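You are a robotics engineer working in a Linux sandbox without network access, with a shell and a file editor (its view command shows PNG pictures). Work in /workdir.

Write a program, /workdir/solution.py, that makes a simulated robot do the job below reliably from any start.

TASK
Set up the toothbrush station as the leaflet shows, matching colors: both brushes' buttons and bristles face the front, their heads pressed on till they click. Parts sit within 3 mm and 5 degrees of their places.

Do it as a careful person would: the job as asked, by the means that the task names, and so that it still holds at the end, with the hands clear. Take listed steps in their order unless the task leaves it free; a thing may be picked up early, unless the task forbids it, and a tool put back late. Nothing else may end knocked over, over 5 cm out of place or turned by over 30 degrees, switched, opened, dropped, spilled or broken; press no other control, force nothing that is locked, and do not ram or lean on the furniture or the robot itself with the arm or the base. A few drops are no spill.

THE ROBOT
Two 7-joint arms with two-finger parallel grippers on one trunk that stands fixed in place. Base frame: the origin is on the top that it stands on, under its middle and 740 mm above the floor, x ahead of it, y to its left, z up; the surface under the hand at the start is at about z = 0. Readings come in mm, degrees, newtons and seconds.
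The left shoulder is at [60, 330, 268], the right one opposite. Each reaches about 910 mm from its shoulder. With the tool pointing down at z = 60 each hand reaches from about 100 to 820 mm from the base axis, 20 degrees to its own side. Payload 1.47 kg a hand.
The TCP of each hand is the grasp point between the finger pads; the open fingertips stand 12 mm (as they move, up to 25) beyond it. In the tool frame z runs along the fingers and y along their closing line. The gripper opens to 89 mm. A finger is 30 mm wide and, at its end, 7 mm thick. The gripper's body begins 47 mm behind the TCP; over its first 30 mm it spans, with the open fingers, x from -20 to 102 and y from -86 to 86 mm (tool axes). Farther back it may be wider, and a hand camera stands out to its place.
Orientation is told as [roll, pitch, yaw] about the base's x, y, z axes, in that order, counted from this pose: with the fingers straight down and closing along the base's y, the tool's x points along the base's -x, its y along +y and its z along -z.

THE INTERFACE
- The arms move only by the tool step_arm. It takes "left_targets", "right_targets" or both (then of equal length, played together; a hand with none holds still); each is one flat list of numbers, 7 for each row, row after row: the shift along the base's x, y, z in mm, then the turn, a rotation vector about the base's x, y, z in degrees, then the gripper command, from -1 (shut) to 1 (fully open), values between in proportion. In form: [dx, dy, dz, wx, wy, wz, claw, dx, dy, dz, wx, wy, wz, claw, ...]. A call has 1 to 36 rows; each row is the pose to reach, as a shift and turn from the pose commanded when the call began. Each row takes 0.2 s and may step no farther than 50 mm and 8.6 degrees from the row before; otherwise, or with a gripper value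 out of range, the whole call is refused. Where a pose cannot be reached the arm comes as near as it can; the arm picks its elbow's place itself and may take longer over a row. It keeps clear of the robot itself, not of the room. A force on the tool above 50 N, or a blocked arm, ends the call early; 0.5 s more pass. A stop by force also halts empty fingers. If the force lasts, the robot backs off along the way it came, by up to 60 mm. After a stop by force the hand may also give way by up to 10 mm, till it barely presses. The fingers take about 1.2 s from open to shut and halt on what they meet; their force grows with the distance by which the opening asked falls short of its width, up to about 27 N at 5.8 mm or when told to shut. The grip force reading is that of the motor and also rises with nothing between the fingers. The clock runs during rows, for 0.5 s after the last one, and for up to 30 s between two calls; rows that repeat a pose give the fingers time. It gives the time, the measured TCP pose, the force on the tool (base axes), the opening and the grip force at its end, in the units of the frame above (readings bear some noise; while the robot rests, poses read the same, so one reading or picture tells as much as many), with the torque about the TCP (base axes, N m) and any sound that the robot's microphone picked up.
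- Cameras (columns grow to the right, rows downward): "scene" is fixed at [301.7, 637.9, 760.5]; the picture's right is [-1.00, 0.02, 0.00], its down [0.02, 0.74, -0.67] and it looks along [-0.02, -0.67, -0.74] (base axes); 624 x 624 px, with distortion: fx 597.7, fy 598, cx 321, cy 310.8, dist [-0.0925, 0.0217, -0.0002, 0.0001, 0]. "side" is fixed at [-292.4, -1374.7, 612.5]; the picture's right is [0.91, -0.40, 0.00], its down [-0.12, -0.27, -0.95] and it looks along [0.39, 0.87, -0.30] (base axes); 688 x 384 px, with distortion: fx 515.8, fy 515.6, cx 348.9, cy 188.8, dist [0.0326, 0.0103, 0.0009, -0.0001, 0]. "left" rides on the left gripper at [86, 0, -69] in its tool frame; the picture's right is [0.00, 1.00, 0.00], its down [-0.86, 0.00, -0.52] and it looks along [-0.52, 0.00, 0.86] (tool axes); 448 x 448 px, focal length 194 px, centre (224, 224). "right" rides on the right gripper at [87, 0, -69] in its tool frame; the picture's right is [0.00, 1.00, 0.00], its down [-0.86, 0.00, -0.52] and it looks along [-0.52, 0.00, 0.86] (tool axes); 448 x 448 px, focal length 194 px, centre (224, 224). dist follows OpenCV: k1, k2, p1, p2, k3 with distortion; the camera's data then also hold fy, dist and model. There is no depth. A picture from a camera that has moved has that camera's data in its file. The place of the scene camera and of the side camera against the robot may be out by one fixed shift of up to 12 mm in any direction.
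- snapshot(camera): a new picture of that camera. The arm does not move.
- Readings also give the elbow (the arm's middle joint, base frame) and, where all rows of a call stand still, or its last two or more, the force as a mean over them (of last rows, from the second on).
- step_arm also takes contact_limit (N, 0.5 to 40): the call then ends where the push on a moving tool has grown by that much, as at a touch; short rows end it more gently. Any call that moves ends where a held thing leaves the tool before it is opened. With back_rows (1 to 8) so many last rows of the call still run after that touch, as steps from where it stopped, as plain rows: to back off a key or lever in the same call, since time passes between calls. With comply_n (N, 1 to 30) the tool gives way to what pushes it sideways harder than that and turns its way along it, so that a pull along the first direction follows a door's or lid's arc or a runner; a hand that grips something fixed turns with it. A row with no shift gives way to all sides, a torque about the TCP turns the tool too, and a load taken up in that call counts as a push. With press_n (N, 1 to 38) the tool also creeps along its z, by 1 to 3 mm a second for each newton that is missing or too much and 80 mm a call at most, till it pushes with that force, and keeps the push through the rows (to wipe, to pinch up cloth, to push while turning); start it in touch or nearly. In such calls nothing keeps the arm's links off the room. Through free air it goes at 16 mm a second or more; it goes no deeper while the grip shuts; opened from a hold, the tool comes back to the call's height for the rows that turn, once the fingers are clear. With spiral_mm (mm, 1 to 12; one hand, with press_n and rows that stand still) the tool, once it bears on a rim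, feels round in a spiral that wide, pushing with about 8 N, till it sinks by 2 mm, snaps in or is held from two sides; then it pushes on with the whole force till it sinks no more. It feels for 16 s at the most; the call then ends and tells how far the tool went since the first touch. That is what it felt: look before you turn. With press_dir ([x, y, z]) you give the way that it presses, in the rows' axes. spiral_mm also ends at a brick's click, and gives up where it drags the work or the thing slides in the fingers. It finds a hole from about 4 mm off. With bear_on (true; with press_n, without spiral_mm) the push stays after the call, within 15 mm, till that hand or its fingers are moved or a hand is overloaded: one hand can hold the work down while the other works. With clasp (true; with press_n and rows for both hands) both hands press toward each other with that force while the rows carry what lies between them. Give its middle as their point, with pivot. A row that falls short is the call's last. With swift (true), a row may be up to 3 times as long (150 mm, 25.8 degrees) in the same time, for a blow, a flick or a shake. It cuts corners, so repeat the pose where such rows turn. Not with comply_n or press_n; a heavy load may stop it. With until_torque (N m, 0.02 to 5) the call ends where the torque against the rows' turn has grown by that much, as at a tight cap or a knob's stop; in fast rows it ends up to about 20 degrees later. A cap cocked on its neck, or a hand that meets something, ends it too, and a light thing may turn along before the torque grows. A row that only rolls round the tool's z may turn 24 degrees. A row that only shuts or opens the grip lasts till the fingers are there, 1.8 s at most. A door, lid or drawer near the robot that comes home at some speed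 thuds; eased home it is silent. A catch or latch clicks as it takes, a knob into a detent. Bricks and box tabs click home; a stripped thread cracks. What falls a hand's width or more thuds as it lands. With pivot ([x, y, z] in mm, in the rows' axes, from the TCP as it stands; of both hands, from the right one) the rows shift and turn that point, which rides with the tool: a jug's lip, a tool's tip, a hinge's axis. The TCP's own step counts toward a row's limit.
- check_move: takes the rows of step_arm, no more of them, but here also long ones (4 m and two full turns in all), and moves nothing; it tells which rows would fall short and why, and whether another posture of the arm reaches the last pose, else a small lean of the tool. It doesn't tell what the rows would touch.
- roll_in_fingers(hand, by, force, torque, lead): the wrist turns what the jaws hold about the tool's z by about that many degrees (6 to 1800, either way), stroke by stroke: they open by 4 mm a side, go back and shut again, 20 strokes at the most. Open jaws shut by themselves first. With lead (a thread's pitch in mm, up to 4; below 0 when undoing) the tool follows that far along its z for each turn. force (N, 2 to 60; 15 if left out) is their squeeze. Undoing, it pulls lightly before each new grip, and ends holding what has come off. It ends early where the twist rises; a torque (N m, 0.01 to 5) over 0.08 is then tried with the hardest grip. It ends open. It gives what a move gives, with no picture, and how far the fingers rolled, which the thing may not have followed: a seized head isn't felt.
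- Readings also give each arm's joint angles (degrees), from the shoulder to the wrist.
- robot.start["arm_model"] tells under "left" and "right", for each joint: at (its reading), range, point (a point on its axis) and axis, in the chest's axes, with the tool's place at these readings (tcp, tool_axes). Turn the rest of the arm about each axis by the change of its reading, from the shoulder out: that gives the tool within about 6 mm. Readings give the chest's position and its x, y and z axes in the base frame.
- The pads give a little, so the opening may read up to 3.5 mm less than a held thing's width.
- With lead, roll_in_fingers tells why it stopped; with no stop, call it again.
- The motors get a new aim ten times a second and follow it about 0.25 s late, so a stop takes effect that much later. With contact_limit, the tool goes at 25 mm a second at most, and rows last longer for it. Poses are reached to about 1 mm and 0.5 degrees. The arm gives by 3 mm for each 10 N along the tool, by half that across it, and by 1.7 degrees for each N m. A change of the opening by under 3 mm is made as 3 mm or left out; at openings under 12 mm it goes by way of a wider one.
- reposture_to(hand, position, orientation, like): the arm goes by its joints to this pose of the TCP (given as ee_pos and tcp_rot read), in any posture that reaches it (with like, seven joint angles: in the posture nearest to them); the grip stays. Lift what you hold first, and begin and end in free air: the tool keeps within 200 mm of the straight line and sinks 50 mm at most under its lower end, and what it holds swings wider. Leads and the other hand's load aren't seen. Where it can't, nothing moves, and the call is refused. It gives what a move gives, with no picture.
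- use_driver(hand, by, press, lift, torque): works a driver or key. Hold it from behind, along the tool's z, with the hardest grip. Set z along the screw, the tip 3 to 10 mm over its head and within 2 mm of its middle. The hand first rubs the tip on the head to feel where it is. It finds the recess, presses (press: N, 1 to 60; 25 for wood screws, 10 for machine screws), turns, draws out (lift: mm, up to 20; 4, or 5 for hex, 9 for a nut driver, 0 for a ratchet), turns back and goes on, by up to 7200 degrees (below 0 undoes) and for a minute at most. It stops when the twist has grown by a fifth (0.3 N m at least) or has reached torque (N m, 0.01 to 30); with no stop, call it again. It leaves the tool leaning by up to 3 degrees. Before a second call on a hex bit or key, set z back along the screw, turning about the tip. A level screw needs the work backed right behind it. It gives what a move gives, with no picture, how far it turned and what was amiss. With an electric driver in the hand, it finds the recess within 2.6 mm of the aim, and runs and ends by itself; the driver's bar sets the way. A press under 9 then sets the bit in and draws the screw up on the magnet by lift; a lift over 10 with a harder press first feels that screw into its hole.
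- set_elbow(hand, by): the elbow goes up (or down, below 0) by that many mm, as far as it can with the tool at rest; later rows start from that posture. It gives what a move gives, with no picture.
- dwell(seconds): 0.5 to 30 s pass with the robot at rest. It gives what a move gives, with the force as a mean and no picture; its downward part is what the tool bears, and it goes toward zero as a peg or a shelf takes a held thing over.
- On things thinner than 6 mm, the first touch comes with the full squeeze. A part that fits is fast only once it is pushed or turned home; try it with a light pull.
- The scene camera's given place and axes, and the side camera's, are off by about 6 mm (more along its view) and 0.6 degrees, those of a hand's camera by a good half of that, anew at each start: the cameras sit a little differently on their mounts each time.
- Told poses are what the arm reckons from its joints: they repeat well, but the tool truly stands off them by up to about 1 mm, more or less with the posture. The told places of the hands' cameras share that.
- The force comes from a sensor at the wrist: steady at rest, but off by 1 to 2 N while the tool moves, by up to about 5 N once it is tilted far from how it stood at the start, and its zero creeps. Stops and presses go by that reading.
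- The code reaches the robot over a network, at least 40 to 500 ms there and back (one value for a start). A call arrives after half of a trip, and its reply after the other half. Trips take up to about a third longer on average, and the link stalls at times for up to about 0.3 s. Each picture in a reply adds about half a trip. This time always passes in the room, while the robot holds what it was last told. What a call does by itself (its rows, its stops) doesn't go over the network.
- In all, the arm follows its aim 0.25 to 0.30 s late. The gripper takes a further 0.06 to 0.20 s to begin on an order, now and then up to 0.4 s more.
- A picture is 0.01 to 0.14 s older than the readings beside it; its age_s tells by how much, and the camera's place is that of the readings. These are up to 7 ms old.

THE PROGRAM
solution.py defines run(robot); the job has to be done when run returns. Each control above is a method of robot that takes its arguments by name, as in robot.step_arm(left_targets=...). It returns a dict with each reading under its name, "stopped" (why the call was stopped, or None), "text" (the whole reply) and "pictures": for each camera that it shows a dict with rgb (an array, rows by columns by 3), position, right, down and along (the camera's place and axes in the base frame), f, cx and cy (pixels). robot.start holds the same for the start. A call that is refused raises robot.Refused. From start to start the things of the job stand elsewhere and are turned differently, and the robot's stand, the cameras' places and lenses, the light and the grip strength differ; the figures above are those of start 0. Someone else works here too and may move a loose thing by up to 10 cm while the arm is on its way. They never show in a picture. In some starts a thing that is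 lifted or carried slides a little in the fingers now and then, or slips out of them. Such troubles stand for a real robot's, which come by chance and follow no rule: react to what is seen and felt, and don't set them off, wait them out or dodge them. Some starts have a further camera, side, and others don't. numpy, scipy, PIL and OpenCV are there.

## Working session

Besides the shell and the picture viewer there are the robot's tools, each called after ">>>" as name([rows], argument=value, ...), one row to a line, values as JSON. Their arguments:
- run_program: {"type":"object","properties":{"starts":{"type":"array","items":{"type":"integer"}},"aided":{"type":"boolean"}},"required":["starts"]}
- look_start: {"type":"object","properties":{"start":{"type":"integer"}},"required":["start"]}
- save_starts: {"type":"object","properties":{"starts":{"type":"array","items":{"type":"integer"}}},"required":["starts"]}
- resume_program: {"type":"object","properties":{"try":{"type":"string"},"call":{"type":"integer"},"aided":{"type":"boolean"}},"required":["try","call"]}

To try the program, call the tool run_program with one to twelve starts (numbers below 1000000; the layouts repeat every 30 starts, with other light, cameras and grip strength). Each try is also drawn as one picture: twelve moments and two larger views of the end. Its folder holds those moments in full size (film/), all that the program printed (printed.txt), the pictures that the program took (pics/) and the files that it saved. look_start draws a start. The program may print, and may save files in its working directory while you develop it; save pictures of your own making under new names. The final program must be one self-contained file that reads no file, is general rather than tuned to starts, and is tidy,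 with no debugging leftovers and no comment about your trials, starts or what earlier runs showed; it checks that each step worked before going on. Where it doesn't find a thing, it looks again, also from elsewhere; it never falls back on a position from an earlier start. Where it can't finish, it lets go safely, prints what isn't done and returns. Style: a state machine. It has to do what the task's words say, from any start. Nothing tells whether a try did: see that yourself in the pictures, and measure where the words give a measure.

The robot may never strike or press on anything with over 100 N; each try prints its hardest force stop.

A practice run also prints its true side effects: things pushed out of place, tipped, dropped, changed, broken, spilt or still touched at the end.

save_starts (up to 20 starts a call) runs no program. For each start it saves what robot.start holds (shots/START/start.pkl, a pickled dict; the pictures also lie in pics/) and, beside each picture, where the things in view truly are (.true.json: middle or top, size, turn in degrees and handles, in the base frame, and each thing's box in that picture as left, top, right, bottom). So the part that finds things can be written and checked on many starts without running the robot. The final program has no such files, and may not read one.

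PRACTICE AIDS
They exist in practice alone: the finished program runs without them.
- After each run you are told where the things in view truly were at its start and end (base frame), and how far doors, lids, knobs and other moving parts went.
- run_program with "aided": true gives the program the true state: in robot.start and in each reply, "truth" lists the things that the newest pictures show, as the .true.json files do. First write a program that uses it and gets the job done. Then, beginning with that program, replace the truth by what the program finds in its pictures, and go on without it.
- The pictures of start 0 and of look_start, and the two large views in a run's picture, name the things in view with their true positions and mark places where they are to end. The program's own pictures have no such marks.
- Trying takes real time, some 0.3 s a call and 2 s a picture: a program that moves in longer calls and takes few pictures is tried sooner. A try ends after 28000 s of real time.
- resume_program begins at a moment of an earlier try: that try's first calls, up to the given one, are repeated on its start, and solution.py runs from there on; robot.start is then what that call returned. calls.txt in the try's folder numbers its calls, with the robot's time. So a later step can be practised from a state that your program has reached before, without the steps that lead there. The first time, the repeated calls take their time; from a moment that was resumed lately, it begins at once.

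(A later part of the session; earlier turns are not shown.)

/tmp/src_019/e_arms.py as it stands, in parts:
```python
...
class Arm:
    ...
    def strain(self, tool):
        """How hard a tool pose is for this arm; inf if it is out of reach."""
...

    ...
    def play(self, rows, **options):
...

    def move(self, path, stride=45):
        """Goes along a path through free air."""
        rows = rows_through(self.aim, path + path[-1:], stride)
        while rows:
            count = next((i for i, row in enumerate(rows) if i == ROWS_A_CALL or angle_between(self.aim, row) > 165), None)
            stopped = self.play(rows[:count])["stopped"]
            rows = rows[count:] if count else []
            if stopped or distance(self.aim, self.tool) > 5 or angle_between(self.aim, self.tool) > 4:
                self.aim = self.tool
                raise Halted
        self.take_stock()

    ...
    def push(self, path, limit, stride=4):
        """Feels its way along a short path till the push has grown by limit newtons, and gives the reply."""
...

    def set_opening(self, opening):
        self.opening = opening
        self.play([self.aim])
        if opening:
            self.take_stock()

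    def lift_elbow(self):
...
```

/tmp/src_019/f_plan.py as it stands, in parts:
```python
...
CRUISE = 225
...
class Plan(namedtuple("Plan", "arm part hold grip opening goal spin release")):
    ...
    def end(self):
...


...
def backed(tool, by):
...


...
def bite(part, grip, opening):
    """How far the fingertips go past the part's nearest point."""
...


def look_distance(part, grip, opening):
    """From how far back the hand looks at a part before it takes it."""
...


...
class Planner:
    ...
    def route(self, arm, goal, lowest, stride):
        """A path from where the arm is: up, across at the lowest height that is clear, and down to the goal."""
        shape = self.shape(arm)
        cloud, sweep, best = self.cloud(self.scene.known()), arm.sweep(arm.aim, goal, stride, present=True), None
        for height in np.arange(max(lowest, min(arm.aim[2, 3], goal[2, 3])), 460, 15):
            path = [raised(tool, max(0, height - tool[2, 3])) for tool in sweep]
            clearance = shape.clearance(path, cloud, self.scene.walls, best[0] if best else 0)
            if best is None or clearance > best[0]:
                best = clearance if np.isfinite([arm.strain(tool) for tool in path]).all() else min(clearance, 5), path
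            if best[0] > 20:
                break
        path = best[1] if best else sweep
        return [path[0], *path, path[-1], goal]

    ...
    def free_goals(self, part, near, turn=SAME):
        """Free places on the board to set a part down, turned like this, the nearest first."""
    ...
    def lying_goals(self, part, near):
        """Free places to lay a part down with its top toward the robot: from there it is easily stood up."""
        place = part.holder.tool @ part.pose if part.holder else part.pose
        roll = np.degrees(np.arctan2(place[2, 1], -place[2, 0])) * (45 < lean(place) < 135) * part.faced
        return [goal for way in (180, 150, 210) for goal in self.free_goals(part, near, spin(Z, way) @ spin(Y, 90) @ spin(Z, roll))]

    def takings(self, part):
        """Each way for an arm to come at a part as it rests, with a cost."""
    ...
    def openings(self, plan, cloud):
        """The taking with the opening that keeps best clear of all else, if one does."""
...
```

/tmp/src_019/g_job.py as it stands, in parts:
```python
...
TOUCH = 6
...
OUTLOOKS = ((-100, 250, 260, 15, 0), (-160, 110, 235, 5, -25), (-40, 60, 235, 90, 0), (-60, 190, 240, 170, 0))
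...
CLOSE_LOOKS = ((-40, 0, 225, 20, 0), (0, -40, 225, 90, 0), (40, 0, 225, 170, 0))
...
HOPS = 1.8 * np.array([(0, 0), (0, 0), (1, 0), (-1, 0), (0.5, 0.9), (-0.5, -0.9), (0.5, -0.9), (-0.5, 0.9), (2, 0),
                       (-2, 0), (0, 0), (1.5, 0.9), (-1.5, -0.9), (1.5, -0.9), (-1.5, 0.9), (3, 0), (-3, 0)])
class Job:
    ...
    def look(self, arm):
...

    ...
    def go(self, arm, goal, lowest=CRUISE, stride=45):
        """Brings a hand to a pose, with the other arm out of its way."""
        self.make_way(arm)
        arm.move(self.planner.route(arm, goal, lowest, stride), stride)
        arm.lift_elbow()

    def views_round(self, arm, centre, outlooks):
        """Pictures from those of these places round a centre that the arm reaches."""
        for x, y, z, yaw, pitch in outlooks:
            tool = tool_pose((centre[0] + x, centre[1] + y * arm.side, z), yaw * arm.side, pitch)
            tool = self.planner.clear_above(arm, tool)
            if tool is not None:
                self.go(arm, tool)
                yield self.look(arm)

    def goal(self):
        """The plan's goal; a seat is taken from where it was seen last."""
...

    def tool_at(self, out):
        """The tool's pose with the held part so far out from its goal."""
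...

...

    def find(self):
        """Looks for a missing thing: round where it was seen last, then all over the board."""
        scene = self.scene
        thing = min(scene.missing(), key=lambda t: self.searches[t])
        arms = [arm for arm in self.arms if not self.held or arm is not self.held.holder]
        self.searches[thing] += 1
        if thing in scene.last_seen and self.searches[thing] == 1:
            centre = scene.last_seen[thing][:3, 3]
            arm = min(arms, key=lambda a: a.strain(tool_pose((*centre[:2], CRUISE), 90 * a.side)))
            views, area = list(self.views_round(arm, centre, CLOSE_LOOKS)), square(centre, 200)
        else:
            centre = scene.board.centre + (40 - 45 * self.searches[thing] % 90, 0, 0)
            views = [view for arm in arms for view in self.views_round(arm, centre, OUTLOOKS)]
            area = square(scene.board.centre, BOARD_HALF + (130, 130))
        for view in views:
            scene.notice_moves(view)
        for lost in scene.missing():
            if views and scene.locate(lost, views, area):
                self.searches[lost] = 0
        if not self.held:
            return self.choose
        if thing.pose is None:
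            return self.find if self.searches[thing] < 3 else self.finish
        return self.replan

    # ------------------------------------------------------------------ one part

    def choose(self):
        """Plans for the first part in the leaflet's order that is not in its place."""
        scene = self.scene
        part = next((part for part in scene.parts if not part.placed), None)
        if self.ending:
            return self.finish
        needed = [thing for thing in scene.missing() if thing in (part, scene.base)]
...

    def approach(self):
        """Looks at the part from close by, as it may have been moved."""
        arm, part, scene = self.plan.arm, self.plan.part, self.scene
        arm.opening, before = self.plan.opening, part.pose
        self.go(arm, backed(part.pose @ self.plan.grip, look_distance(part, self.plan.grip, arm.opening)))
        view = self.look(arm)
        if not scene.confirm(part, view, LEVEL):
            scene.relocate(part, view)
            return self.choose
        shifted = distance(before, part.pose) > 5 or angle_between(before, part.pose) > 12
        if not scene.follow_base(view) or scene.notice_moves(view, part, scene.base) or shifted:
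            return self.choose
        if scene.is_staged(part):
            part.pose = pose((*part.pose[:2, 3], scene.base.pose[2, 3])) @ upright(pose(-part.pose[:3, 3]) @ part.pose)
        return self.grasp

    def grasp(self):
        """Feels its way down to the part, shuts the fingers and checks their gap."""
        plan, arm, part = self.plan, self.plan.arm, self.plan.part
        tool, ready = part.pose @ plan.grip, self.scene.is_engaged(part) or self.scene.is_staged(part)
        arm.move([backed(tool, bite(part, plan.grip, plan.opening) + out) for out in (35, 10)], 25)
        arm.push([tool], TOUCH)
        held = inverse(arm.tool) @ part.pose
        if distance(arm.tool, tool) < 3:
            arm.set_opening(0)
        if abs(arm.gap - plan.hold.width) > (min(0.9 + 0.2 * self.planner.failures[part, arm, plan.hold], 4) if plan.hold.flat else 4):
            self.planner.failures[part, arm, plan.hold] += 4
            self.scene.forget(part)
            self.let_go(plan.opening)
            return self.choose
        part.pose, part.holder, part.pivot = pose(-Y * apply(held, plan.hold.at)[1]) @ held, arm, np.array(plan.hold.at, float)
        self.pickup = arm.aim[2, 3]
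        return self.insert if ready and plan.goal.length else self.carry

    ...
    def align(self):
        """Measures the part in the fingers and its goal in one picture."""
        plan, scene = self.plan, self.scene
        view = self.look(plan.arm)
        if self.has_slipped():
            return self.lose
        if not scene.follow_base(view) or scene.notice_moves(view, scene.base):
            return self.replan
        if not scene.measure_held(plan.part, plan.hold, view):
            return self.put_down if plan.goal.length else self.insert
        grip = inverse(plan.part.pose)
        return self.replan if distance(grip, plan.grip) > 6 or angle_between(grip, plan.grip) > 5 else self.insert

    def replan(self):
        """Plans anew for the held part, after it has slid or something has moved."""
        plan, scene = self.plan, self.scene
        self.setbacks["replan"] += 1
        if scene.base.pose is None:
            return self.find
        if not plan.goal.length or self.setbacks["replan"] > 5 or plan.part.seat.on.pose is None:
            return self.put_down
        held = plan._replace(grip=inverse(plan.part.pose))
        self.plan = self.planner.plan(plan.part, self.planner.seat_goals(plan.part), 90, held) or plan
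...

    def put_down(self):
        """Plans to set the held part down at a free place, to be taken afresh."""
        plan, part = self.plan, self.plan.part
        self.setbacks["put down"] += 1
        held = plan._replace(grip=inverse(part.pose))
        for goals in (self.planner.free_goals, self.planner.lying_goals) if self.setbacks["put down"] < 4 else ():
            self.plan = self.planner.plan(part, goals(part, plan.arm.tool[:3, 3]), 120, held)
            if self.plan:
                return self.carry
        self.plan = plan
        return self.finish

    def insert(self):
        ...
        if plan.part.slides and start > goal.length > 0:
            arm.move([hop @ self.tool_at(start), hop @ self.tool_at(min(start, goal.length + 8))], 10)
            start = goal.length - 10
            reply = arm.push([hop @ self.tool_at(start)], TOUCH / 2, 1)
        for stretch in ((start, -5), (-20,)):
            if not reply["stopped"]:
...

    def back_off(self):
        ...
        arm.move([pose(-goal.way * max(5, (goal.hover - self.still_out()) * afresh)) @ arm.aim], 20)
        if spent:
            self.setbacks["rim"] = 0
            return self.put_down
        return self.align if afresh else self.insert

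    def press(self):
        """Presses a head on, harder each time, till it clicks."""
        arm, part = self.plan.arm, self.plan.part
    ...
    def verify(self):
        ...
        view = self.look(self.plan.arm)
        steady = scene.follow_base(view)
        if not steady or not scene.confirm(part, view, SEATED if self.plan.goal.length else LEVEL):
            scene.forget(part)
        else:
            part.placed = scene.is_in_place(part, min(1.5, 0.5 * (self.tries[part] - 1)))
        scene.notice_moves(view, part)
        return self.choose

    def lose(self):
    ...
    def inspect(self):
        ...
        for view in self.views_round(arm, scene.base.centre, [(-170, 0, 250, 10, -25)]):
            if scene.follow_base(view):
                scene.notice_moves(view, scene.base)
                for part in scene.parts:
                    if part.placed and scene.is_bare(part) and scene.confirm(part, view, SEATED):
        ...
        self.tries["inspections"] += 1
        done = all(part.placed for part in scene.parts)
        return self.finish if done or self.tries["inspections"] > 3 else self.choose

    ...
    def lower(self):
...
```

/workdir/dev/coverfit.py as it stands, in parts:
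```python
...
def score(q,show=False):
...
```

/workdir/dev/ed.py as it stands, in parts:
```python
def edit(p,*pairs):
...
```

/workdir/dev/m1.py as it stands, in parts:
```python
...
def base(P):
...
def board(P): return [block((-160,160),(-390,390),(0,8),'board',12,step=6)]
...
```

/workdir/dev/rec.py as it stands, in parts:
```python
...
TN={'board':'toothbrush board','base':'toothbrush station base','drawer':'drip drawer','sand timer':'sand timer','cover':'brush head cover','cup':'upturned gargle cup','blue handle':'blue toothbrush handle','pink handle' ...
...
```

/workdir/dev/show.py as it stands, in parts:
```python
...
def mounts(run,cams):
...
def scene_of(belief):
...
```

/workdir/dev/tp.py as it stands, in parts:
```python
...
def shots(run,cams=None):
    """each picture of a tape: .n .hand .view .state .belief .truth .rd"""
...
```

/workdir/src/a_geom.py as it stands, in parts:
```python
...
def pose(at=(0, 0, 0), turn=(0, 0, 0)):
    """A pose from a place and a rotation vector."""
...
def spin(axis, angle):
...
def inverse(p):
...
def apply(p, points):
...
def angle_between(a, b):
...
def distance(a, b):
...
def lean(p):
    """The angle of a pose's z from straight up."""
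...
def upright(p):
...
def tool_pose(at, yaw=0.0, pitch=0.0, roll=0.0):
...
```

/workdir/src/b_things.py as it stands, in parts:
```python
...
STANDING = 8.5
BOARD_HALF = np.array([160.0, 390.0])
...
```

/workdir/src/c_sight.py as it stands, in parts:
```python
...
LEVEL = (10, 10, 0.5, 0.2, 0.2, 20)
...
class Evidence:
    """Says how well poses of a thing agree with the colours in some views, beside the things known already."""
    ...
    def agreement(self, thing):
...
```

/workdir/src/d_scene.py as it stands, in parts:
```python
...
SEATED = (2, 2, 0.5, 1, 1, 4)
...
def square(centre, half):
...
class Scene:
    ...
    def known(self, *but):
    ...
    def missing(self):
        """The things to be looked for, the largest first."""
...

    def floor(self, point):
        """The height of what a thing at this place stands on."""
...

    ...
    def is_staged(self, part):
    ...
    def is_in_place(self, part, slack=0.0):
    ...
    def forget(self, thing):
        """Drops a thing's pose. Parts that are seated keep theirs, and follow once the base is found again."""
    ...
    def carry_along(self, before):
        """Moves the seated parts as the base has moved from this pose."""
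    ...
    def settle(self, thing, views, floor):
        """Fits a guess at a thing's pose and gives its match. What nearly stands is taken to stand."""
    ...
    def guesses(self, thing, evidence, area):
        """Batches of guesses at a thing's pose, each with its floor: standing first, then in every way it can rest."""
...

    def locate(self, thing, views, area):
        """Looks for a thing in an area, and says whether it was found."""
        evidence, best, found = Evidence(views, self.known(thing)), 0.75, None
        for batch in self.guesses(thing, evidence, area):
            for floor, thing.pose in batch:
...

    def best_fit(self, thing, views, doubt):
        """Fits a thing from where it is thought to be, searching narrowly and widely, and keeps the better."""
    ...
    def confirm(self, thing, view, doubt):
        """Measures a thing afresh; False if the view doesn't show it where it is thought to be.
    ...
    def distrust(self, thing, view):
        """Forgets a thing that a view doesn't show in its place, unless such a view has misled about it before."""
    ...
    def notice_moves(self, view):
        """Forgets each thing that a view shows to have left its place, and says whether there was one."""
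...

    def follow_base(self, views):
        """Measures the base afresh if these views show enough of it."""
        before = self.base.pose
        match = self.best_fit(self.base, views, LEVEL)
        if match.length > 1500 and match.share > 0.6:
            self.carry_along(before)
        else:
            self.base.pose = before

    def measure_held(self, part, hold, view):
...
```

```bash
cd /workdir; cat > dev/e1.py <<'EOF'
from ed import edit
edit('/workdir/src/e_arms.py',
('distance(self.aim, self.tool) > 5 or angle_between','distance(self.aim, self.tool) > 8 or angle_between'),
('''    def set_opening(self, opening):
        self.opening = opening
''','''    def set_opening(self, opening):
        """Opens or shuts the fingers, after easing off any push that is left."""
        if distance(self.aim, self.tool) > 2:
            self.play([self.tool] * 2)
        self.opening = opening
'''))
edit('/workdir/src/f_plan.py',
('''        """Free places to lay a part down with its top toward the robot: from there it is easily stood up."""
        place = part.holder.tool @ part.pose if part.holder else part.pose
        roll = np.degrees(np.arctan2(place[2, 1], -place[2, 0])) * (45 < lean(place) < 135) * part.faced
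        return [goal for way in (180, 150, 210) for goal in self.free_goals(part, near, spin(Z, way) @ spin(Y, 90) @ spin(Z, roll))]
''','''        """Free places and ways to lay a part down from which it can then be stood up."""
        place = part.holder.tool @ part.pose if part.holder else part.pose
        roll = np.degrees(np.arctan2(place[2, 1], -place[2, 0])) * (45 < lean(place) < 135) * part.faced
        turns = [spin(Z, way) @ spin(Y, 90) @ spin(Z, roll) for way in (180, 135, 225, 90, 270)]
        return [goal for turn in turns for goal in self.free_goals(part, near, turn)
                if (distance(goal.pose, place) > 40 or angle_between(goal.pose, place) > 30)
                and self.can_stand_up(part, goal.pose)]

    def can_stand_up(self, part, place):
        """Whether an arm has room to take a part at this pose from its top end."""
        kept, part.pose = part.pose, place
        cloud = self.cloud(self.scene.known(part))
        from_top = [(cost, plan) for cost, plan in self.takings(part) if plan.grip[2, 2] < -0.6 and cost < 70]
        found = any(list(self.openings(plan, cloud)) for _, plan in sorted(from_top, key=lambda way: way[0])[:6])
        part.pose = kept
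        return found
'''))
s=open('/workdir/src/g_job.py').read()
def swap(s,a,b,new):
    i=s.index(a); j=s.index(b,i); return s[:i]+new+s[j:]
s=swap(s,'    def find(self):','    # ------------------------------------------------------------------ one part','''    def find(self):
        """Looks for a missing thing: round where it was seen last, then all over the board."""
        scene = self.scene
        thing = min(scene.missing(), key=lambda t: self.searches[t])
        arms = [arm for arm in self.arms if not self.held or arm is not self.held.holder]
        self.searches[thing] += 1
        if thing in scene.last_seen and self.searches[thing] == 1:
            centre, half = apply(scene.last_seen[thing], thing.middle), 200
            arm = min(arms, key=lambda a: a.strain(tool_pose((*centre[:2], CRUISE), 90 * a.side)))
            views = list(self.views_round(arm, centre, CLOSE_LOOKS))
        else:
            centre, half = scene.board.centre + (40 - 45 * self.searches[thing] % 90, 0, 0), BOARD_HALF + 130
            views = [view for arm in arms for view in self.views_round(arm, centre, OUTLOOKS)]
        if views:
            scene.search(views, square(centre, half), hard=self.searches[thing] > 2)
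        self.searches = Counter({lost: self.searches[lost] for lost in scene.missing()})
        if not self.held:
            return self.choose
        if thing.pose is None:
            return self.find if self.searches[thing] < 4 else self.finish
        return self.replan

''')
s=swap(s,'    def approach(self):','    def grasp(self):','''    def approach(self):
        """Looks at the part from close by, and again just before the fingers pass it, as it may have been moved."""
        plan, arm, part, scene = self.plan, self.plan.arm, self.plan.part, self.scene
        arm.opening = plan.opening
        self.go(arm, backed(part.pose @ plan.grip, look_distance(part, plan.grip, plan.opening)))
        view = self.look(arm)
        if not self.is_still_there(view) or scene.notice_moves(view):
            return self.choose
        if scene.is_staged(part):
            part.pose = pose((*part.pose[:2, 3], scene.base.pose[2, 3])) @ upright(pose(-part.pose[:3, 3]) @ part.pose)
        measured = part.pose
        arm.move([backed(measured @ plan.grip, bite(part, plan.grip, plan.opening) + out) for out in (35, 10)], 25)
        if not self.is_still_there(self.look(arm)):
            return self.choose
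        part.pose = measured
        return self.grasp

    def is_still_there(self, view):
        """Measures the part that is to be taken, and says whether the plan for it holds."""
        part, before = self.plan.part, self.plan.part.pose
        if not self.scene.confirm(part, view, LEVEL):
            return not self.scene.distrust(part, view)
        return distance(before, part.pose) < 5 and angle_between(before, part.pose) < 12

''')
open('/workdir/src/g_job.py','w').write(s)
edit('/workdir/src/g_job.py',
('''        arm.move([backed(tool, bite(part, plan.grip, plan.opening) + out) for out in (35, 10)], 25)
        arm.push([tool], TOUCH)
''','''        arm.push([tool], TOUCH)
'''),
('''        if not scene.follow_base(view) or scene.notice_moves(view, scene.base):
            return self.replan
''','''        if scene.notice_moves(view):
            return self.replan
'''),
('''        if scene.base.pose is None:
            return self.find
        if not plan.goal.length or self.setbacks["replan"] > 5 or plan.part.seat.on.pose is None:
''','''        if any(not self.searches[thing] for thing in scene.missing()) or scene.base.pose is None:
            return self.find
        if not plan.goal.length or self.setbacks["replan"] > 6 or plan.part.seat.on.pose is None:
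'''),
('''        """Plans to set the held part down at a free place, to be taken afresh."""
        plan, part = self.plan, self.plan.part
        self.setbacks["put down"] += 1
        held = plan._replace(grip=inverse(part.pose))
        for goals in (self.planner.free_goals, self.planner.lying_goals) if self.setbacks["put down"] < 4 else ():
            self.plan = self.planner.plan(part, goals(part, plan.arm.tool[:3, 3]), 120, held)
            if self.plan:
                return self.carry
        self.plan = plan
        return self.finish
''','''        """Plans to set the held part down at a free place, to be taken afresh; at the worst just as it is held."""
        plan, part, planner = self.plan._replace(grip=inverse(self.plan.part.pose)), self.plan.part, self.planner
        place = plan.arm.tool @ part.pose
        self.setbacks["put down"] += 1
        as_held = planner.free_goals(part, place[:3, 3], pose(-place[:3, 3]) @ place)
        if self.setbacks["put down"] > 3 or not as_held:
            self.lower()
            self.scene.forget(part)
            return self.choose
        plans = (planner.plan(part, goals(part, place[:3, 3]), 120, plan)
                 for goals in (planner.free_goals, planner.lying_goals))
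        self.plan = next(filter(None, plans), plan._replace(goal=as_held[0], spin=0))
        return self.carry
'''),
('''            arm.move([hop @ self.tool_at(start), hop @ self.tool_at(min(start, goal.length + 8))], 10)
''','''            arm.move([hop @ self.tool_at(start)], 10)
'''),
('''            reply = arm.push([hop @ self.tool_at(start)], TOUCH / 2, 1)
''','''            reply = arm.push([hop @ self.tool_at(start)], TOUCH / 2, 1)
'''),
('''        if spent:
            self.setbacks["rim"] = 0
            return self.put_down
''','''        if spent:
            self.setbacks["rim"] = 0
            return self.put_down
        if self.setbacks["rim"] == len(HOPS) // 2 + 2:
            self.scene.forget(self.scene.base)
            return self.find
'''),
('''        steady = scene.follow_base(view)
        if not steady or not scene.confirm(part, view, SEATED if self.plan.goal.length else LEVEL):
            scene.forget(part)
        else:
            part.placed = scene.is_in_place(part, min(1.5, 0.5 * (self.tries[part] - 1)))
        scene.notice_moves(view, part)
        return self.choose
''','''        if scene.confirm(part, view, SEATED if self.plan.goal.length else LEVEL):
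            part.placed = scene.is_in_place(part, min(1.5, 0.5 * (self.tries[part] - 1)))
        else:
            scene.forget(part)
        scene.notice_moves(view)
        return self.choose
'''),
('''            if scene.follow_base(view):
                scene.notice_moves(view, scene.base)
                for part''','''            if not scene.notice_moves(view):
                for part'''),
('''        done = all(part.placed for part in scene.parts)
''','''        done = all(part.placed for part in scene.parts) and not scene.missing()
'''),
('''        """Pictures from those of these places round a centre that the arm reaches."""
        for x, y, z, yaw, pitch in outlooks:
            tool = tool_pose((centre[0] + x, centre[1] + y * arm.side, z), yaw * arm.side, pitch)
''','''        """Pictures from those of these places round a centre that the arm reaches."""
        for x, y, z, yaw, pitch in outlooks:
            at = centre[0] + x, centre[1] + y * arm.side, max(z, self.scene.unknown_height() + 50)
            tool = tool_pose(at, yaw * arm.side, pitch)
'''),
('''        arm.move(self.planner.route(arm, goal, lowest, stride), stride)
''','''        arm.move(self.planner.route(arm, goal, lowest, stride), stride)
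'''))
edit('/workdir/src/d_scene.py',
('''    def follow_base(self, views):
        """Measures the base afresh if these views show enough of it."""
        before = self.base.pose
        match = self.best_fit(self.base, views, LEVEL)
        if match.length > 1500 and match.share > 0.6:
            self.carry_along(before)
        else:
            self.base.pose = before
''','''    def search(self, views, area, hard):
        """Brings all up to date from views of an area: what has left, where the base is, and what was missing."""
        for view in views:
            self.notice_moves(view)
        before = self.base.pose
        if before is not None:
            match = self.best_fit(self.base, views, LEVEL)
            if match.length < 1500 or match.share < 0.7:
                self.base.pose = before
            self.carry_along(before)
        for thing in self.missing():
            self.locate(thing, views, area, 0.75 if hard else 1.0)
'''),
('''    def locate(self, thing, views, area):
        """Looks for a thing in an area, and says whether it was found."""
        evidence, best, found = Evidence(views, self.known(thing)), 0.75, None
''','''    def locate(self, thing, views, area, least=0.75):
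        """Looks for a thing in an area, and says whether it was found with at least this score."""
        evidence, best, found = Evidence(views, self.known(thing)), least, None
'''),
('''    def floor(self, point):''','''    def unknown_height(self):
        """How high the things reach whose places are not known."""
        adrift = [part.pose[2, 3] + part.high[2] for part in self.parts if part.placed and self.base.pose is None]
        return max([0] + adrift + [STANDING + thing.high[2] for thing in self.missing()])

    def floor(self, point):'''))
edit('/workdir/src/f_plan.py',
('''        for height in np.arange(max(lowest, min(arm.aim[2, 3], goal[2, 3])), 460, 15):
''','''        lowest = max(lowest, min(arm.aim[2, 3], goal[2, 3]), self.scene.unknown_height() + 45)
        for height in np.arange(lowest, 460, 15):
'''))
EOF
cd dev; python e1.py; sed -i 's/cams\[.right.\].mount,cams\[.left.\].mount=map/if m: cams["right"].mount,cams["left"].mount=map/' show.py
cat > ev_find.py <<'EOF'
"""scores of true and false finds on the find/survey view groups"""
from show import *
def best(sc,thing,views,area):
    ev=Evidence(views,sc.known(thing)); out=[]
    for batch in sc.guesses(thing,ev,area):
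        for floor,thing.pose in batch:
            m=sc.settle(thing,views,floor); out.append((m.share+ev.agreement(thing),m.share,m.length,thing.pose))
        if max(o[0] for o in out)>1.2: break
    return max([o for o in out if o[1]>.42 and o[2]>40],key=lambda o:o[0],default=None)
T={};F=[]
for run in sys.argv[1:]:
    S,cams=shots(run); mounts(run,cams); groups=[]; seen=[]
    for a,s in zip(S,S[1:]):
        if s.state=='find':
            if a.state!='find' or s.n-a.n>3: groups.append([])
            groups[-1].append(s)
    for g in groups:
        s=g[-1]; key=(s.hand,*np.round(s.view.tool[:2,3]/40))
        if key in seen or len(g)<2: continue
        seen.append(key); sc=scene_of(s.belief); views=[x.view for x in g]; c=np.mean([v.tool[:3,3] for v in views],0)
        tt=s.truth[TN['base']]; sc.base.pose=pose(np.array(tt['centre'])-(0,0,25))@spin(Z,tt['yaw']+90)
        for t in [sc.base]+sc.parts:
            if t.holder: continue
            p0=t.pose; t.pose=None; tc=np.array(s.truth[TN[t.name]]['centre']); o=best(sc,t,views,square(c,200)); t.pose=p0
            inside=(abs(tc-c)[:2]<170).all()
            if o and np.linalg.norm(apply(o[3],t.middle)-tc)<8: T.setdefault(t.name,[]).append('%.2f/%.2f'%o[:2])
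            elif o: F.append((run[4:],s.n,t.name,'%.2f/%.2f/%.0f'%o[:3],'lean %.0f'%lean(o[3]),'off %.0f'%np.linalg.norm(apply(o[3],t.middle)-tc),'IN' if inside else ''))
            elif inside: T.setdefault(t.name,[]).append('MISS%s#%d'%(run[9:],s.n))
for k,v in T.items(): print(k,' '.join(sorted(v)))
for f in F: print(*f)
EOF
(OMP_NUM_THREADS=1 python ev_find.py 019_start32 > /tmp/o1 2>&1 &) ; OMP_NUM_THREADS=1 python ev_find.py 019_start37 019_start48 017_start0 017_start9 016_start0; sleep 30; cat /tmp/o1
```

```text
base 1.20/0.76 1.33/0.84 1.42/0.83 1.46/0.86 1.51/0.82
drawer 1.21/0.87 1.30/0.86 1.33/0.91 1.73/0.89
pink handle 1.01/0.82 1.11/0.88
green head 0.91/0.51 1.11/0.82 1.20/0.91 1.66/0.94
sand timer 0.91/0.79 0.91/0.83
yellow head 1.05/0.86 1.31/0.86 1.75/0.93
cover 0.97/0.64 1.13/0.76 1.14/0.71
blue head 1.46/0.91 1.56/0.93
pink head 1.31/0.85 1.46/0.89
start37 52 sand timer 0.63/0.51/173 lean 70 off 289 
start37 52 blue head 0.58/0.44/101 lean 0 off 312 
start48 50 yellow head 0.46/0.43/57 lean 0 off 178 
start48 50 cup 1.26/0.59/151 lean 39 off 29 
start48 50 pink head 0.94/0.80/54 lean 178 off 478 
start48 103 pink handle 0.39/0.55/197 lean 93 off 209 
start0 132 pink head 0.34/0.46/52 lean 156 off 133 
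base 1.23/0.81 1.26/0.81 1.39/0.85 1.43/0.90 1.53/0.93
drawer 1.22/0.88 1.27/0.83 1.67/0.89 1.69/0.82 1.73/0.87
green head 0.83/0.46
pink handle 0.84/0.77 1.14/0.87 1.19/0.90 1.20/0.87
cup 1.51/0.93 1.65/0.92 1.68/0.98
sand timer 0.70/0.68 0.89/0.85 1.02/0.82
blue handle 1.07/0.81 1.09/0.79
yellow head 1.31/0.88 1.33/0.91
start32 37 cup -0.03/0.51/50 lean 61 off 285 
start32 37 pink head 0.51/0.55/56 lean 0 off 489 
start32 109 pink head 0.36/0.53/103 lean 81 off 222 
start32 226 cup 1.04/0.48/128 lean 69 off 54 
start32 226 blue head 0.23/0.52/45 lean 173 off 493 
start32 226 pink head 0.44/0.43/271 lean 81 off 226 
start32 242 pink head 0.57/0.74/59 lean 76 off 267 
```

```bash
cd /workdir; wc -l src/*; cat src/a_geom.py src/b_things.py
```

```text
  184 src/a_geom.py
  178 src/b_things.py
  395 src/c_sight.py
  259 src/d_scene.py
  131 src/e_arms.py
  314 src/f_plan.py
  394 src/g_job.py
 1855 total
"""Sets up the toothbrush station: a state machine over two arms, guided by the hand cameras."""
import heapq
import itertools
import re
from collections import Counter, namedtuple
from contextlib import suppress
from functools import cached_property, lru_cache, partial

import cv2
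import numpy as np
from scipy.spatial.transform import Rotation

# ---------------------------------------------------------------------- poses (4 x 4; mm and degrees)

X, Y, Z = np.eye(3)
SAME = np.eye(4)


def pose(at=(0, 0, 0), turn=(0, 0, 0)):
    """A pose from a place and a rotation vector."""
    out = np.eye(4)
    out[:3, :3] = cv2.Rodrigues(np.radians(np.array(turn, float)))[0]
    out[:3, 3] = at
    return out


def spin(axis, angle):
    return pose(turn=axis * angle)


def inverse(p):
    out = np.eye(4)
    out[:3, :3] = p[:3, :3].T
    out[:3, 3] = -p[:3, :3].T @ p[:3, 3]
    return out


def apply(p, points):
    return np.asarray(points, float) @ p[:3, :3].T + p[:3, 3]


def unit(v):
    return v / np.maximum(np.linalg.norm(v, axis=-1, keepdims=True), 1e-9)


def turn_between(a, b):
    """The rotation vector, in base axes, that takes pose a's axes to pose b's."""
    return Rotation.from_matrix(b[:3, :3] @ a[:3, :3].T).as_rotvec(degrees=True)


def angle_between(a, b):
    return float(np.linalg.norm(turn_between(a, b)))


def distance(a, b):
    return float(np.linalg.norm(a[:3, 3] - b[:3, 3]))


def blend(a, b, share):
    out = pose(turn=turn_between(a, b) * share) @ a
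    out[:3, 3] = a[:3, 3] + (b[:3, 3] - a[:3, 3]) * share
    return out


def lean(p):
    """The angle of a pose's z from straight up."""
    return float(np.degrees(np.arccos(np.clip(p[2, 2], -1, 1))))


def lean_and_yaw(p):
    """Splits a pose's turn into a yaw and the level rotation vector that then tips it."""
    tip = unit(np.cross(Z, p[:3, 2])) * lean(p)
    level = pose(turn=-tip) @ p
    return tip, float(np.degrees(np.arctan2(level[1, 0], level[0, 0])))


def upright(p):
    return pose(p[:3, 3], Z * lean_and_yaw(p)[1])


def nearest_turn(angle, to=0.0):
    return to + (angle - to + 180) % 360 - 180


DOWN = spin(Y, 180)


def tool_pose(at, yaw=0.0, pitch=0.0, roll=0.0):
    return pose(at) @ spin(Z, yaw) @ spin(Y, pitch) @ spin(X, roll) @ DOWN


# ---------------------------------------------------------------------- convex solids

class Solid:
    """A convex solid lofted through a stack of outlines, with sample points along its edges."""

    def __init__(self, rings, material, step=2.0):
        rings = np.array(rings, float)
        k, n, _ = rings.shape
        self.rings, self.material, self.corners = rings, material, rings.reshape(-1, 3)
        self.middle = self.corners.mean(0)
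        self.radius = np.linalg.norm(self.corners - self.middle, axis=1).max()
        ahead = np.roll(rings, -1, axis=1)
        sides = np.cross(ahead[:-1] - rings[:-1], rings[1:] - rings[:-1]).reshape(-1, 3)
        caps = [np.cross(r - r.mean(0), a - r.mean(0)).sum(0) for r, a in zip(rings[[0, -1]], ahead[[0, -1]])]
        anchors = np.vstack([rings[:-1].reshape(-1, 3), rings[0, :1], rings[-1, :1]])
        normals = unit(np.vstack([sides, caps]))
        self.normals = normals * np.sign(((anchors - self.middle) * normals).sum(1))[:, None]
        self.offsets = (anchors * self.normals).sum(1)
        side = np.arange((k - 1) * n).reshape(k - 1, n)
        layers = np.vstack([np.full(n, side.size), side, np.full(n, side.size + 1)])
        starts = np.vstack([self.corners, rings[:-1].reshape(-1, 3)])
        spans = np.vstack([ahead.reshape(-1, 3), rings[1:].reshape(-1, 3)]) - starts
        faces = np.vstack([np.stack([layers[:-1].ravel(), layers[1:].ravel()], 1),
                           np.stack([side.ravel(), np.roll(side, 1, axis=1).ravel()], 1)])
        counts = np.maximum(1, np.round(np.linalg.norm(spans, axis=1) / step)).astype(int)
        edge = np.repeat(np.arange(len(counts)), counts)
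        share = np.concatenate([(np.arange(c) + 0.5) / c for c in counts])
        self.points = starts[edge] + spans[edge] * share[:, None]
        self.spans = spans[edge] / counts[edge, None]
        self.faces = faces[edge]
        self.sharp = (self.normals[self.faces[:, 0]] * self.normals[self.faces[:, 1]]).sum(1) < 0.6

    def outline(self, eye):
        """Which edge samples lie on the silhouette or on a crease that faces the eye.

        The glossy grey faces mirror the board at a glancing angle, and then count as turned away.
        """
        glance = 0.3 * np.linalg.norm(eye - self.middle) * (self.material == "grey")
        front = (self.normals @ eye - self.offsets > glance)[self.faces]
        return (front[:, 0] != front[:, 1]) | (self.sharp & front[:, 0])

    def hit(self, eye, rays):
        """How far along each unit ray the solid begins (inf where it is missed)."""
        depth = np.full(len(rays), np.inf)
        to = self.middle - eye
        near = np.flatnonzero(to @ to - (rays @ to) ** 2 < self.radius ** 2)
        if len(near):
            rate = rays[near] @ self.normals.T
            at = (self.offsets - self.normals @ eye) / np.where(rate == 0, 1e-12, rate)
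            enter = np.where(rate < 0, at, -np.inf).max(1)
            leave = np.where(rate >= 0, at, np.inf).min(1)
            depth[near] = np.where((enter < leave) & (enter > 0), enter, np.inf)
        return depth

    def room(self, points):
        """A lower bound of each point's distance from the solid (below 0 inside)."""
        return (points @ self.normals.T - self.offsets).max(1)

    def skin(self, count):
        """Points spread over the surface, and their outward normals."""
        rings = np.vstack([self.rings[:1] * 0 + self.rings[0].mean(0), self.rings,
                           self.rings[:1] * 0 + self.rings[-1].mean(0)])
        ahead = np.roll(rings, -1, axis=1)
        triangles = np.concatenate([np.stack([rings[:-1], ahead[:-1], rings[1:]], 2),
                                    np.stack([ahead[1:], rings[1:], ahead[:-1]], 2)]).reshape(-1, 3, 3)
        areas = np.linalg.norm(np.cross(triangles[:, 1] - triangles[:, 0], triangles[:, 2] - triangles[:, 0]), axis=1)
        chosen = np.searchsorted(np.cumsum(areas) / areas.sum(), (np.arange(count) + 0.5) / count)
        shares = np.random.default_rng(0).dirichlet(np.ones(3), count)
        points = (triangles[chosen] * shares[:, :, None]).sum(1)
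        return points, self.normals[(points @ self.normals.T - self.offsets).argmax(1)]


def lathe(profile, material, place=SAME, sides=32):
    """A solid of revolution about z from (z, radius) pairs."""
    angles = np.arange(sides) * 2 * np.pi / sides
    grow = 2 / (1 + np.cos(np.pi / sides))
    rings = [np.stack([r * grow * np.cos(angles), r * grow * np.sin(angles), np.full(sides, z)], 1)
             for z, r in profile]
    return Solid(apply(place, rings), material)


def block(xs, ys, zs, material, corner=0.0, place=SAME, step=2.0):
    """A box whose edges along z are rounded by corner."""
    outline = [(xs[i] + corner * (np.cos(a) + 1 - 2 * i), ys[j] + corner * (np.sin(a) + 1 - 2 * j))
               for quarter, (i, j) in enumerate([(1, 1), (0, 1), (0, 0), (1, 0)])
               for a in np.radians(90 * quarter + np.linspace(0, 90, 6 if corner else 1))]
    return Solid(apply(place, [[(x, y, z) for x, y in outline] for z in zs]), material, step)


def wedge(*layers):
    """A solid of the gripper through level rectangles, each given as (z, xs, ys)."""
    return Solid([[(xs[1], ys[1], z), (xs[0], ys[1], z), (xs[0], ys[0], z), (xs[1], ys[0], z)]
                  for z, xs, ys in layers], "hidden", step=50)


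# ---------------------------------------------------------------------- the things and the gripper
# A part's own frame has its origin at its foot, x to its back, y to its left and z up.

BOARD_TOP = 8.0
STANDING = 8.5
BOARD_HALF = np.array([160.0, 390.0])
BASE_TOP = 26.0

# Where the fingers may take a part: a point midway between them, the width there, how far the tips go past the
# point, the yaws of the hand that are allowed (None: any), a cost, and whether the pads square it by flat faces.
Hold = namedtuple("Hold", "at width depth yaws cost flat", defaults=[False])

# Where a part belongs: on what, its place there, the way in, that way's length past the mouth, from how
# far out the part starts along it, and how high above its resting place it goes in.
Seat = namedtuple("Seat", "on at way length hover lift", defaults=[0])


class Thing:
    """A rigid thing, searched for by its first solid in steps of grain.

    Its pose is in the base frame, or in the tool's frame while an arm holds it. A thing that is round has no
    face; one that is round but for a button or bristles has these as its mark. Sand marks a timer's lower end.
    """

    def __init__(self, name, solids, grain, holds=(), seat=None, faced=True, mark=None, sand=None):
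        self.name, self.solids, self.holds, self.seat = name, solids, holds, seat
        self.faced, self.mark, self.sand = faced, mark, sand
        self.key, self.grain, self.lit = solids[0], grain, [solid for solid in solids if solid.material == "lit"]
        self.corners = np.vstack([s.corners for s in solids])
        self.low, self.high = self.corners.min(0), self.corners.max(0)
        self.middle = self.pivot = (self.low + self.high) / 2
        self.pose = self.holder = None
        self.placed = self.clicked = False

    @property
    def clicks(self):
        """Whether it is a push fit on another part."""
        return self.seat.on.seat is not None

    @property
    def slides(self):
        """Whether it goes into its seat from the side."""
        return not self.seat.way[2]

    @property
    def centre(self):
        return apply(self.pose, self.middle)

    @lru_cache(None)
    def cloud(self):
        """Surface points a few millimetres apart."""
        points = np.vstack([s.points for s in self.solids] + [s.skin(int(s.radius ** 2) + 20)[0] for s in self.solids])
        return points[np.unique(np.round(points / max(4.0, self.grain * 0.7)), axis=0, return_index=True)[1]]

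    @lru_cache(None)
    def probes(self, only=None):
        """Surface points that show, with their normals and tints: all over the thing, or only on one solid."""
        found, solids = [], [only] if only else [solid for solid in self.solids if solid not in self.lit]
        for solid in solids:
            points, normals = solid.skin(max(32, 160 // len(solids), int(2 * solid.radius)))
            bare = np.all([other.room(points + normals * 0.5) > 0 for other in self.solids], axis=0)
            tints = np.full(bare.sum(), TINT_OF[MATERIALS.index(solid.material)], np.int32)
            found.append((points[bare].astype(np.float32), normals[bare].astype(np.float32), tints))
        return [np.concatenate(column) for column in zip(*found)]


def make_walls(board):
    """What stands round the board and is kept clear of: the table, the leaflet, and what lies past either end."""
    x, y = BOARD_HALF
    walls = [wedge((-100, (-900, 900), (-900, 900)), (-BOARD_TOP, (-900, 900), (-900, 900))),
             wedge((-100, (-x, x), (-y, y)), (0, (-x, x), (-y, y))),
             wedge((-BOARD_TOP, (x + 16, x + 400), (-260, 260)), (265, (x + 150, x + 400), (-260, 260)))]
    walls += [wedge((-BOARD_TOP, (-x, x + 400), sorted((side * (y + 12), side * 900))),
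                    (80, (-x, x + 400), sorted((side * (y + 70), side * 900)))) for side in (1, -1)]
    return [Solid(apply(board.pose, wall.rings), "hidden", step=500) for wall in walls]


def make_board():
    return Thing("board", [block((-160, 160), (-390, 390), (-BOARD_TOP, 0), "board", 12, step=8)], 24)


def make_base():
    solids = [lathe([(BASE_TOP, 18.5), (48, 18.5)], colour, pose((-18, y, 0)))
              for colour, y in (("pink", -30), ("blue", 30))]
    solids += [block((-50, 50), (-130, 130), (0, BASE_TOP), "grey", 15),
               block((-50.05, -49), (-46.2, 46.2), (4.2, 19), "black"),
               lathe([(BASE_TOP, 15), (42, 15)], "white", pose((31, 0, 0)))]
    solids += [lathe([(BASE_TOP, 25), (30, 25), (34, 23)], "white", pose((0, y, 0))) for y in (92, -92)]
    for colour, y in (("green", -80), ("yellow", -104)):
        solids += [lathe([(33, 9.3), (34.1, 9.3)], colour, pose((0, y, 0)), 16),
                   lathe([(34, 2.5), (48, 2.5), (50, 1)], "white", pose((0, y, 0)), 8)]
    return Thing("base", solids, 8)


def make_drawer(base):
    tray, plate, knob = ((0, 72.4), (-44.7, 44.7)), ((-4, 0), (-50, 50)), ((-24, -4), (-8, 8))
    solids = [block(*tray, (0, 11.9), "white", 3), block(*plate, (0, 18.4), "white"), block(*knob, (0, 17.9), "white")]
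    rim = [((69.4, 72.4), (-42, 42)), ((2, 70), (41.7, 44.7)), ((2, 70), (-44.7, -41.7))]
    solids += [block(*face, (z - 0.1, z), "lit") for face, z in [(plate, 18.5), (knob, 18)] + [(r, 12) for r in rim]]
    holds = [Hold(at, 16, depth, (yaw,), cost + yaw / 60, True)
             for at, depth, cost in (((-22.5, 0, 10), 7, 0), ((-20, 0, 9), 3, 2)) for yaw in (0, 180)]
    return Thing("drawer", solids, 8, holds, Seat(base, (-50, 0, 4.2), X, 72.4, 90, 1.8))


def make_timer(base):
    solids = [lathe([(71, 10.8), (79.5, 10.8)], "orange"), lathe([(0, 10.8), (8, 10.8)], "orange"),
              lathe([(8, 10.5), (71, 10.5)], "tube")]
    holds = [Hold((0, 0, 68), 21.6, 15, None, 0), Hold((0, 0, 45), 21.6, 10, None, 2),
             Hold((0, 0, 14), 21.6, 12, None, 3)]
    return Thing("sand timer", solids, 4, holds, Seat(base, (31, 0, BASE_TOP), -Z, 16, 46), faced=False, sand=16 * Z)


def make_head(colour, seat):
    solids = [block((-11, -2.3), (-4, 4), (59.5, 76), colour), lathe([(0, 6.3), (1, 6.9), (10, 6.9)], colour, sides=16),
              lathe([(10, 7), (24, 7), (36, 4.6)], "white", sides=16), lathe([(36, 4.6), (54.5, 3.2)], "white", sides=16),
              block((-2.3, 2.6), (-5.3, 5.3), (54.5, 77.5), "white", 1.5)]
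    holds = [Hold((-4.2, 0, 68), 14, 11, (90, -90), 0, True), Hold((0, 0, 16), 14, 6, None, 32)]
    return Thing(colour + " head", solids, 3, holds, seat, mark=solids[0])


def make_cover(base):
    solids = [lathe([(90, 28.4), (93.5, 28.2), (95.5, 26.5)], "lid"), lathe([(0, 28.9), (90, 28.9)], "glass"),
              lathe([(96, 8.4), (99, 9.3), (106.8, 9.3), (109, 8), (110, 4.5)], "white", sides=16)]
    holds = [Hold((0, 0, 104), 18, 6, None, 0), Hold((0, 0, 72), 58, 12, None, 6)]
    return Thing("cover", solids, 4, holds, Seat(base, (0, -92, BASE_TOP), -Z, 8, 110), faced=False)


def make_cup(base):
    holds = [Hold((0, 0, 68), 53.5, 12, None, 0), Hold((0, 0, 48), 54.5, 12, None, 2),
             Hold((0, 0, 16), 56, 12, None, 3)]
    return Thing("cup", [lathe([(0, 28.3), (78.5, 25.9), (80, 24.4)], "red")], 8, holds,
                 Seat(base, (0, 92, BASE_TOP), -Z, 8, 36), faced=False)


def make_handle(colour, base, y):
    button = pose((0, 0, 103.1), (0, -90, 0))
    solids = [lathe([(85, 14), (110, 13.25), (139.6, 10.95), (146.6, 6.3)], colour),
              lathe([(0, 13), (2, 14), (85, 14)], "white"),
              lathe([(146.6, 2.5), (162.4, 2.5), (165, 1)], "steel", sides=8),
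              lathe([(12, 5.1), (14.6, 5.1)], "white", button, 16)]
    holds = [Hold((0, 0, 128), 24.4, 13, (0, 15, -15, 30, -30), 0),
             Hold((0, 0, 128), 24.4, 13, (180, 165, -165, 150, -150), 14), Hold((0, 0, 66), 28, 8, None, 14)]
    return Thing(colour + " handle", solids, 5, holds, Seat(base, (-18, y, BASE_TOP), -Z, 22, 50),
                 mark=lathe([(14, 3.2), (14.6, 3.2)], "white", button, 16))


def make_parts(base):
    """The parts in the leaflet's order."""
    pink, blue = make_handle("pink", base, -30), make_handle("blue", base, 30)
    spares = [make_head(colour, Seat(base, (0, y, 34), -Z, 16, 42)) for colour, y in (("yellow", -104), ("green", -80))]
    heads = [make_head(colour, Seat(handle, (0, 0, 146.6), -Z, 18.4, 44))
             for colour, handle in (("blue", blue), ("pink", pink))]
    return [make_drawer(base), make_timer(base), *spares, make_cover(base), make_cup(base), pink, blue, *heads]


def tip_reach(gap):
    """How far the fingertips stand beyond the TCP at this opening."""
    return float(np.sqrt(55 ** 2 - (gap / 2 - 8.9) ** 2) - 30)


@lru_cache(None)
def gripper(gap):
    """The hand's solids in the tool frame, for an opening in whole millimetres."""
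    tip, half, elbow, wide, link = tip_reach(gap), gap / 2, 53 + 0.4 * gap, (-15, 15), (-17, 17)
    solids = []
    for side in (1, -1):
        def across(inner, outer):
            return sorted((side * inner, side * outer))
        solids += [wedge((tip - 6, wide, across(half, half + 7)), (tip, wide, across(half, half + 7))),
                   wedge((tip - 38, wide, across(half, half + 12)), (tip - 6, wide, across(half, half + 12))),
                   wedge((tip - 58, link, across(half, elbow)), (tip - 38, link, across(half, half + 18))),
                   wedge((-70, link, across(10, elbow)), (tip - 58, link, across(half, elbow)))]
    return solids + [wedge((-130, (-37, 37), (-52, 52)), (-47, (-26.5, 26.5), (-52, 52))),
                     wedge((-120, (-60, -30), (-25, 25)), (-75, (-60, -30), (-25, 25))),
                     wedge((-130, (30, 108), (-16, 16)), (-96, (30, 108), (-16, 16)), (-58, (68, 108), (-16, 16))),
                     lathe([(-300, 62), (-170, 62), (-130, 48)], "hidden", sides=8)]
```

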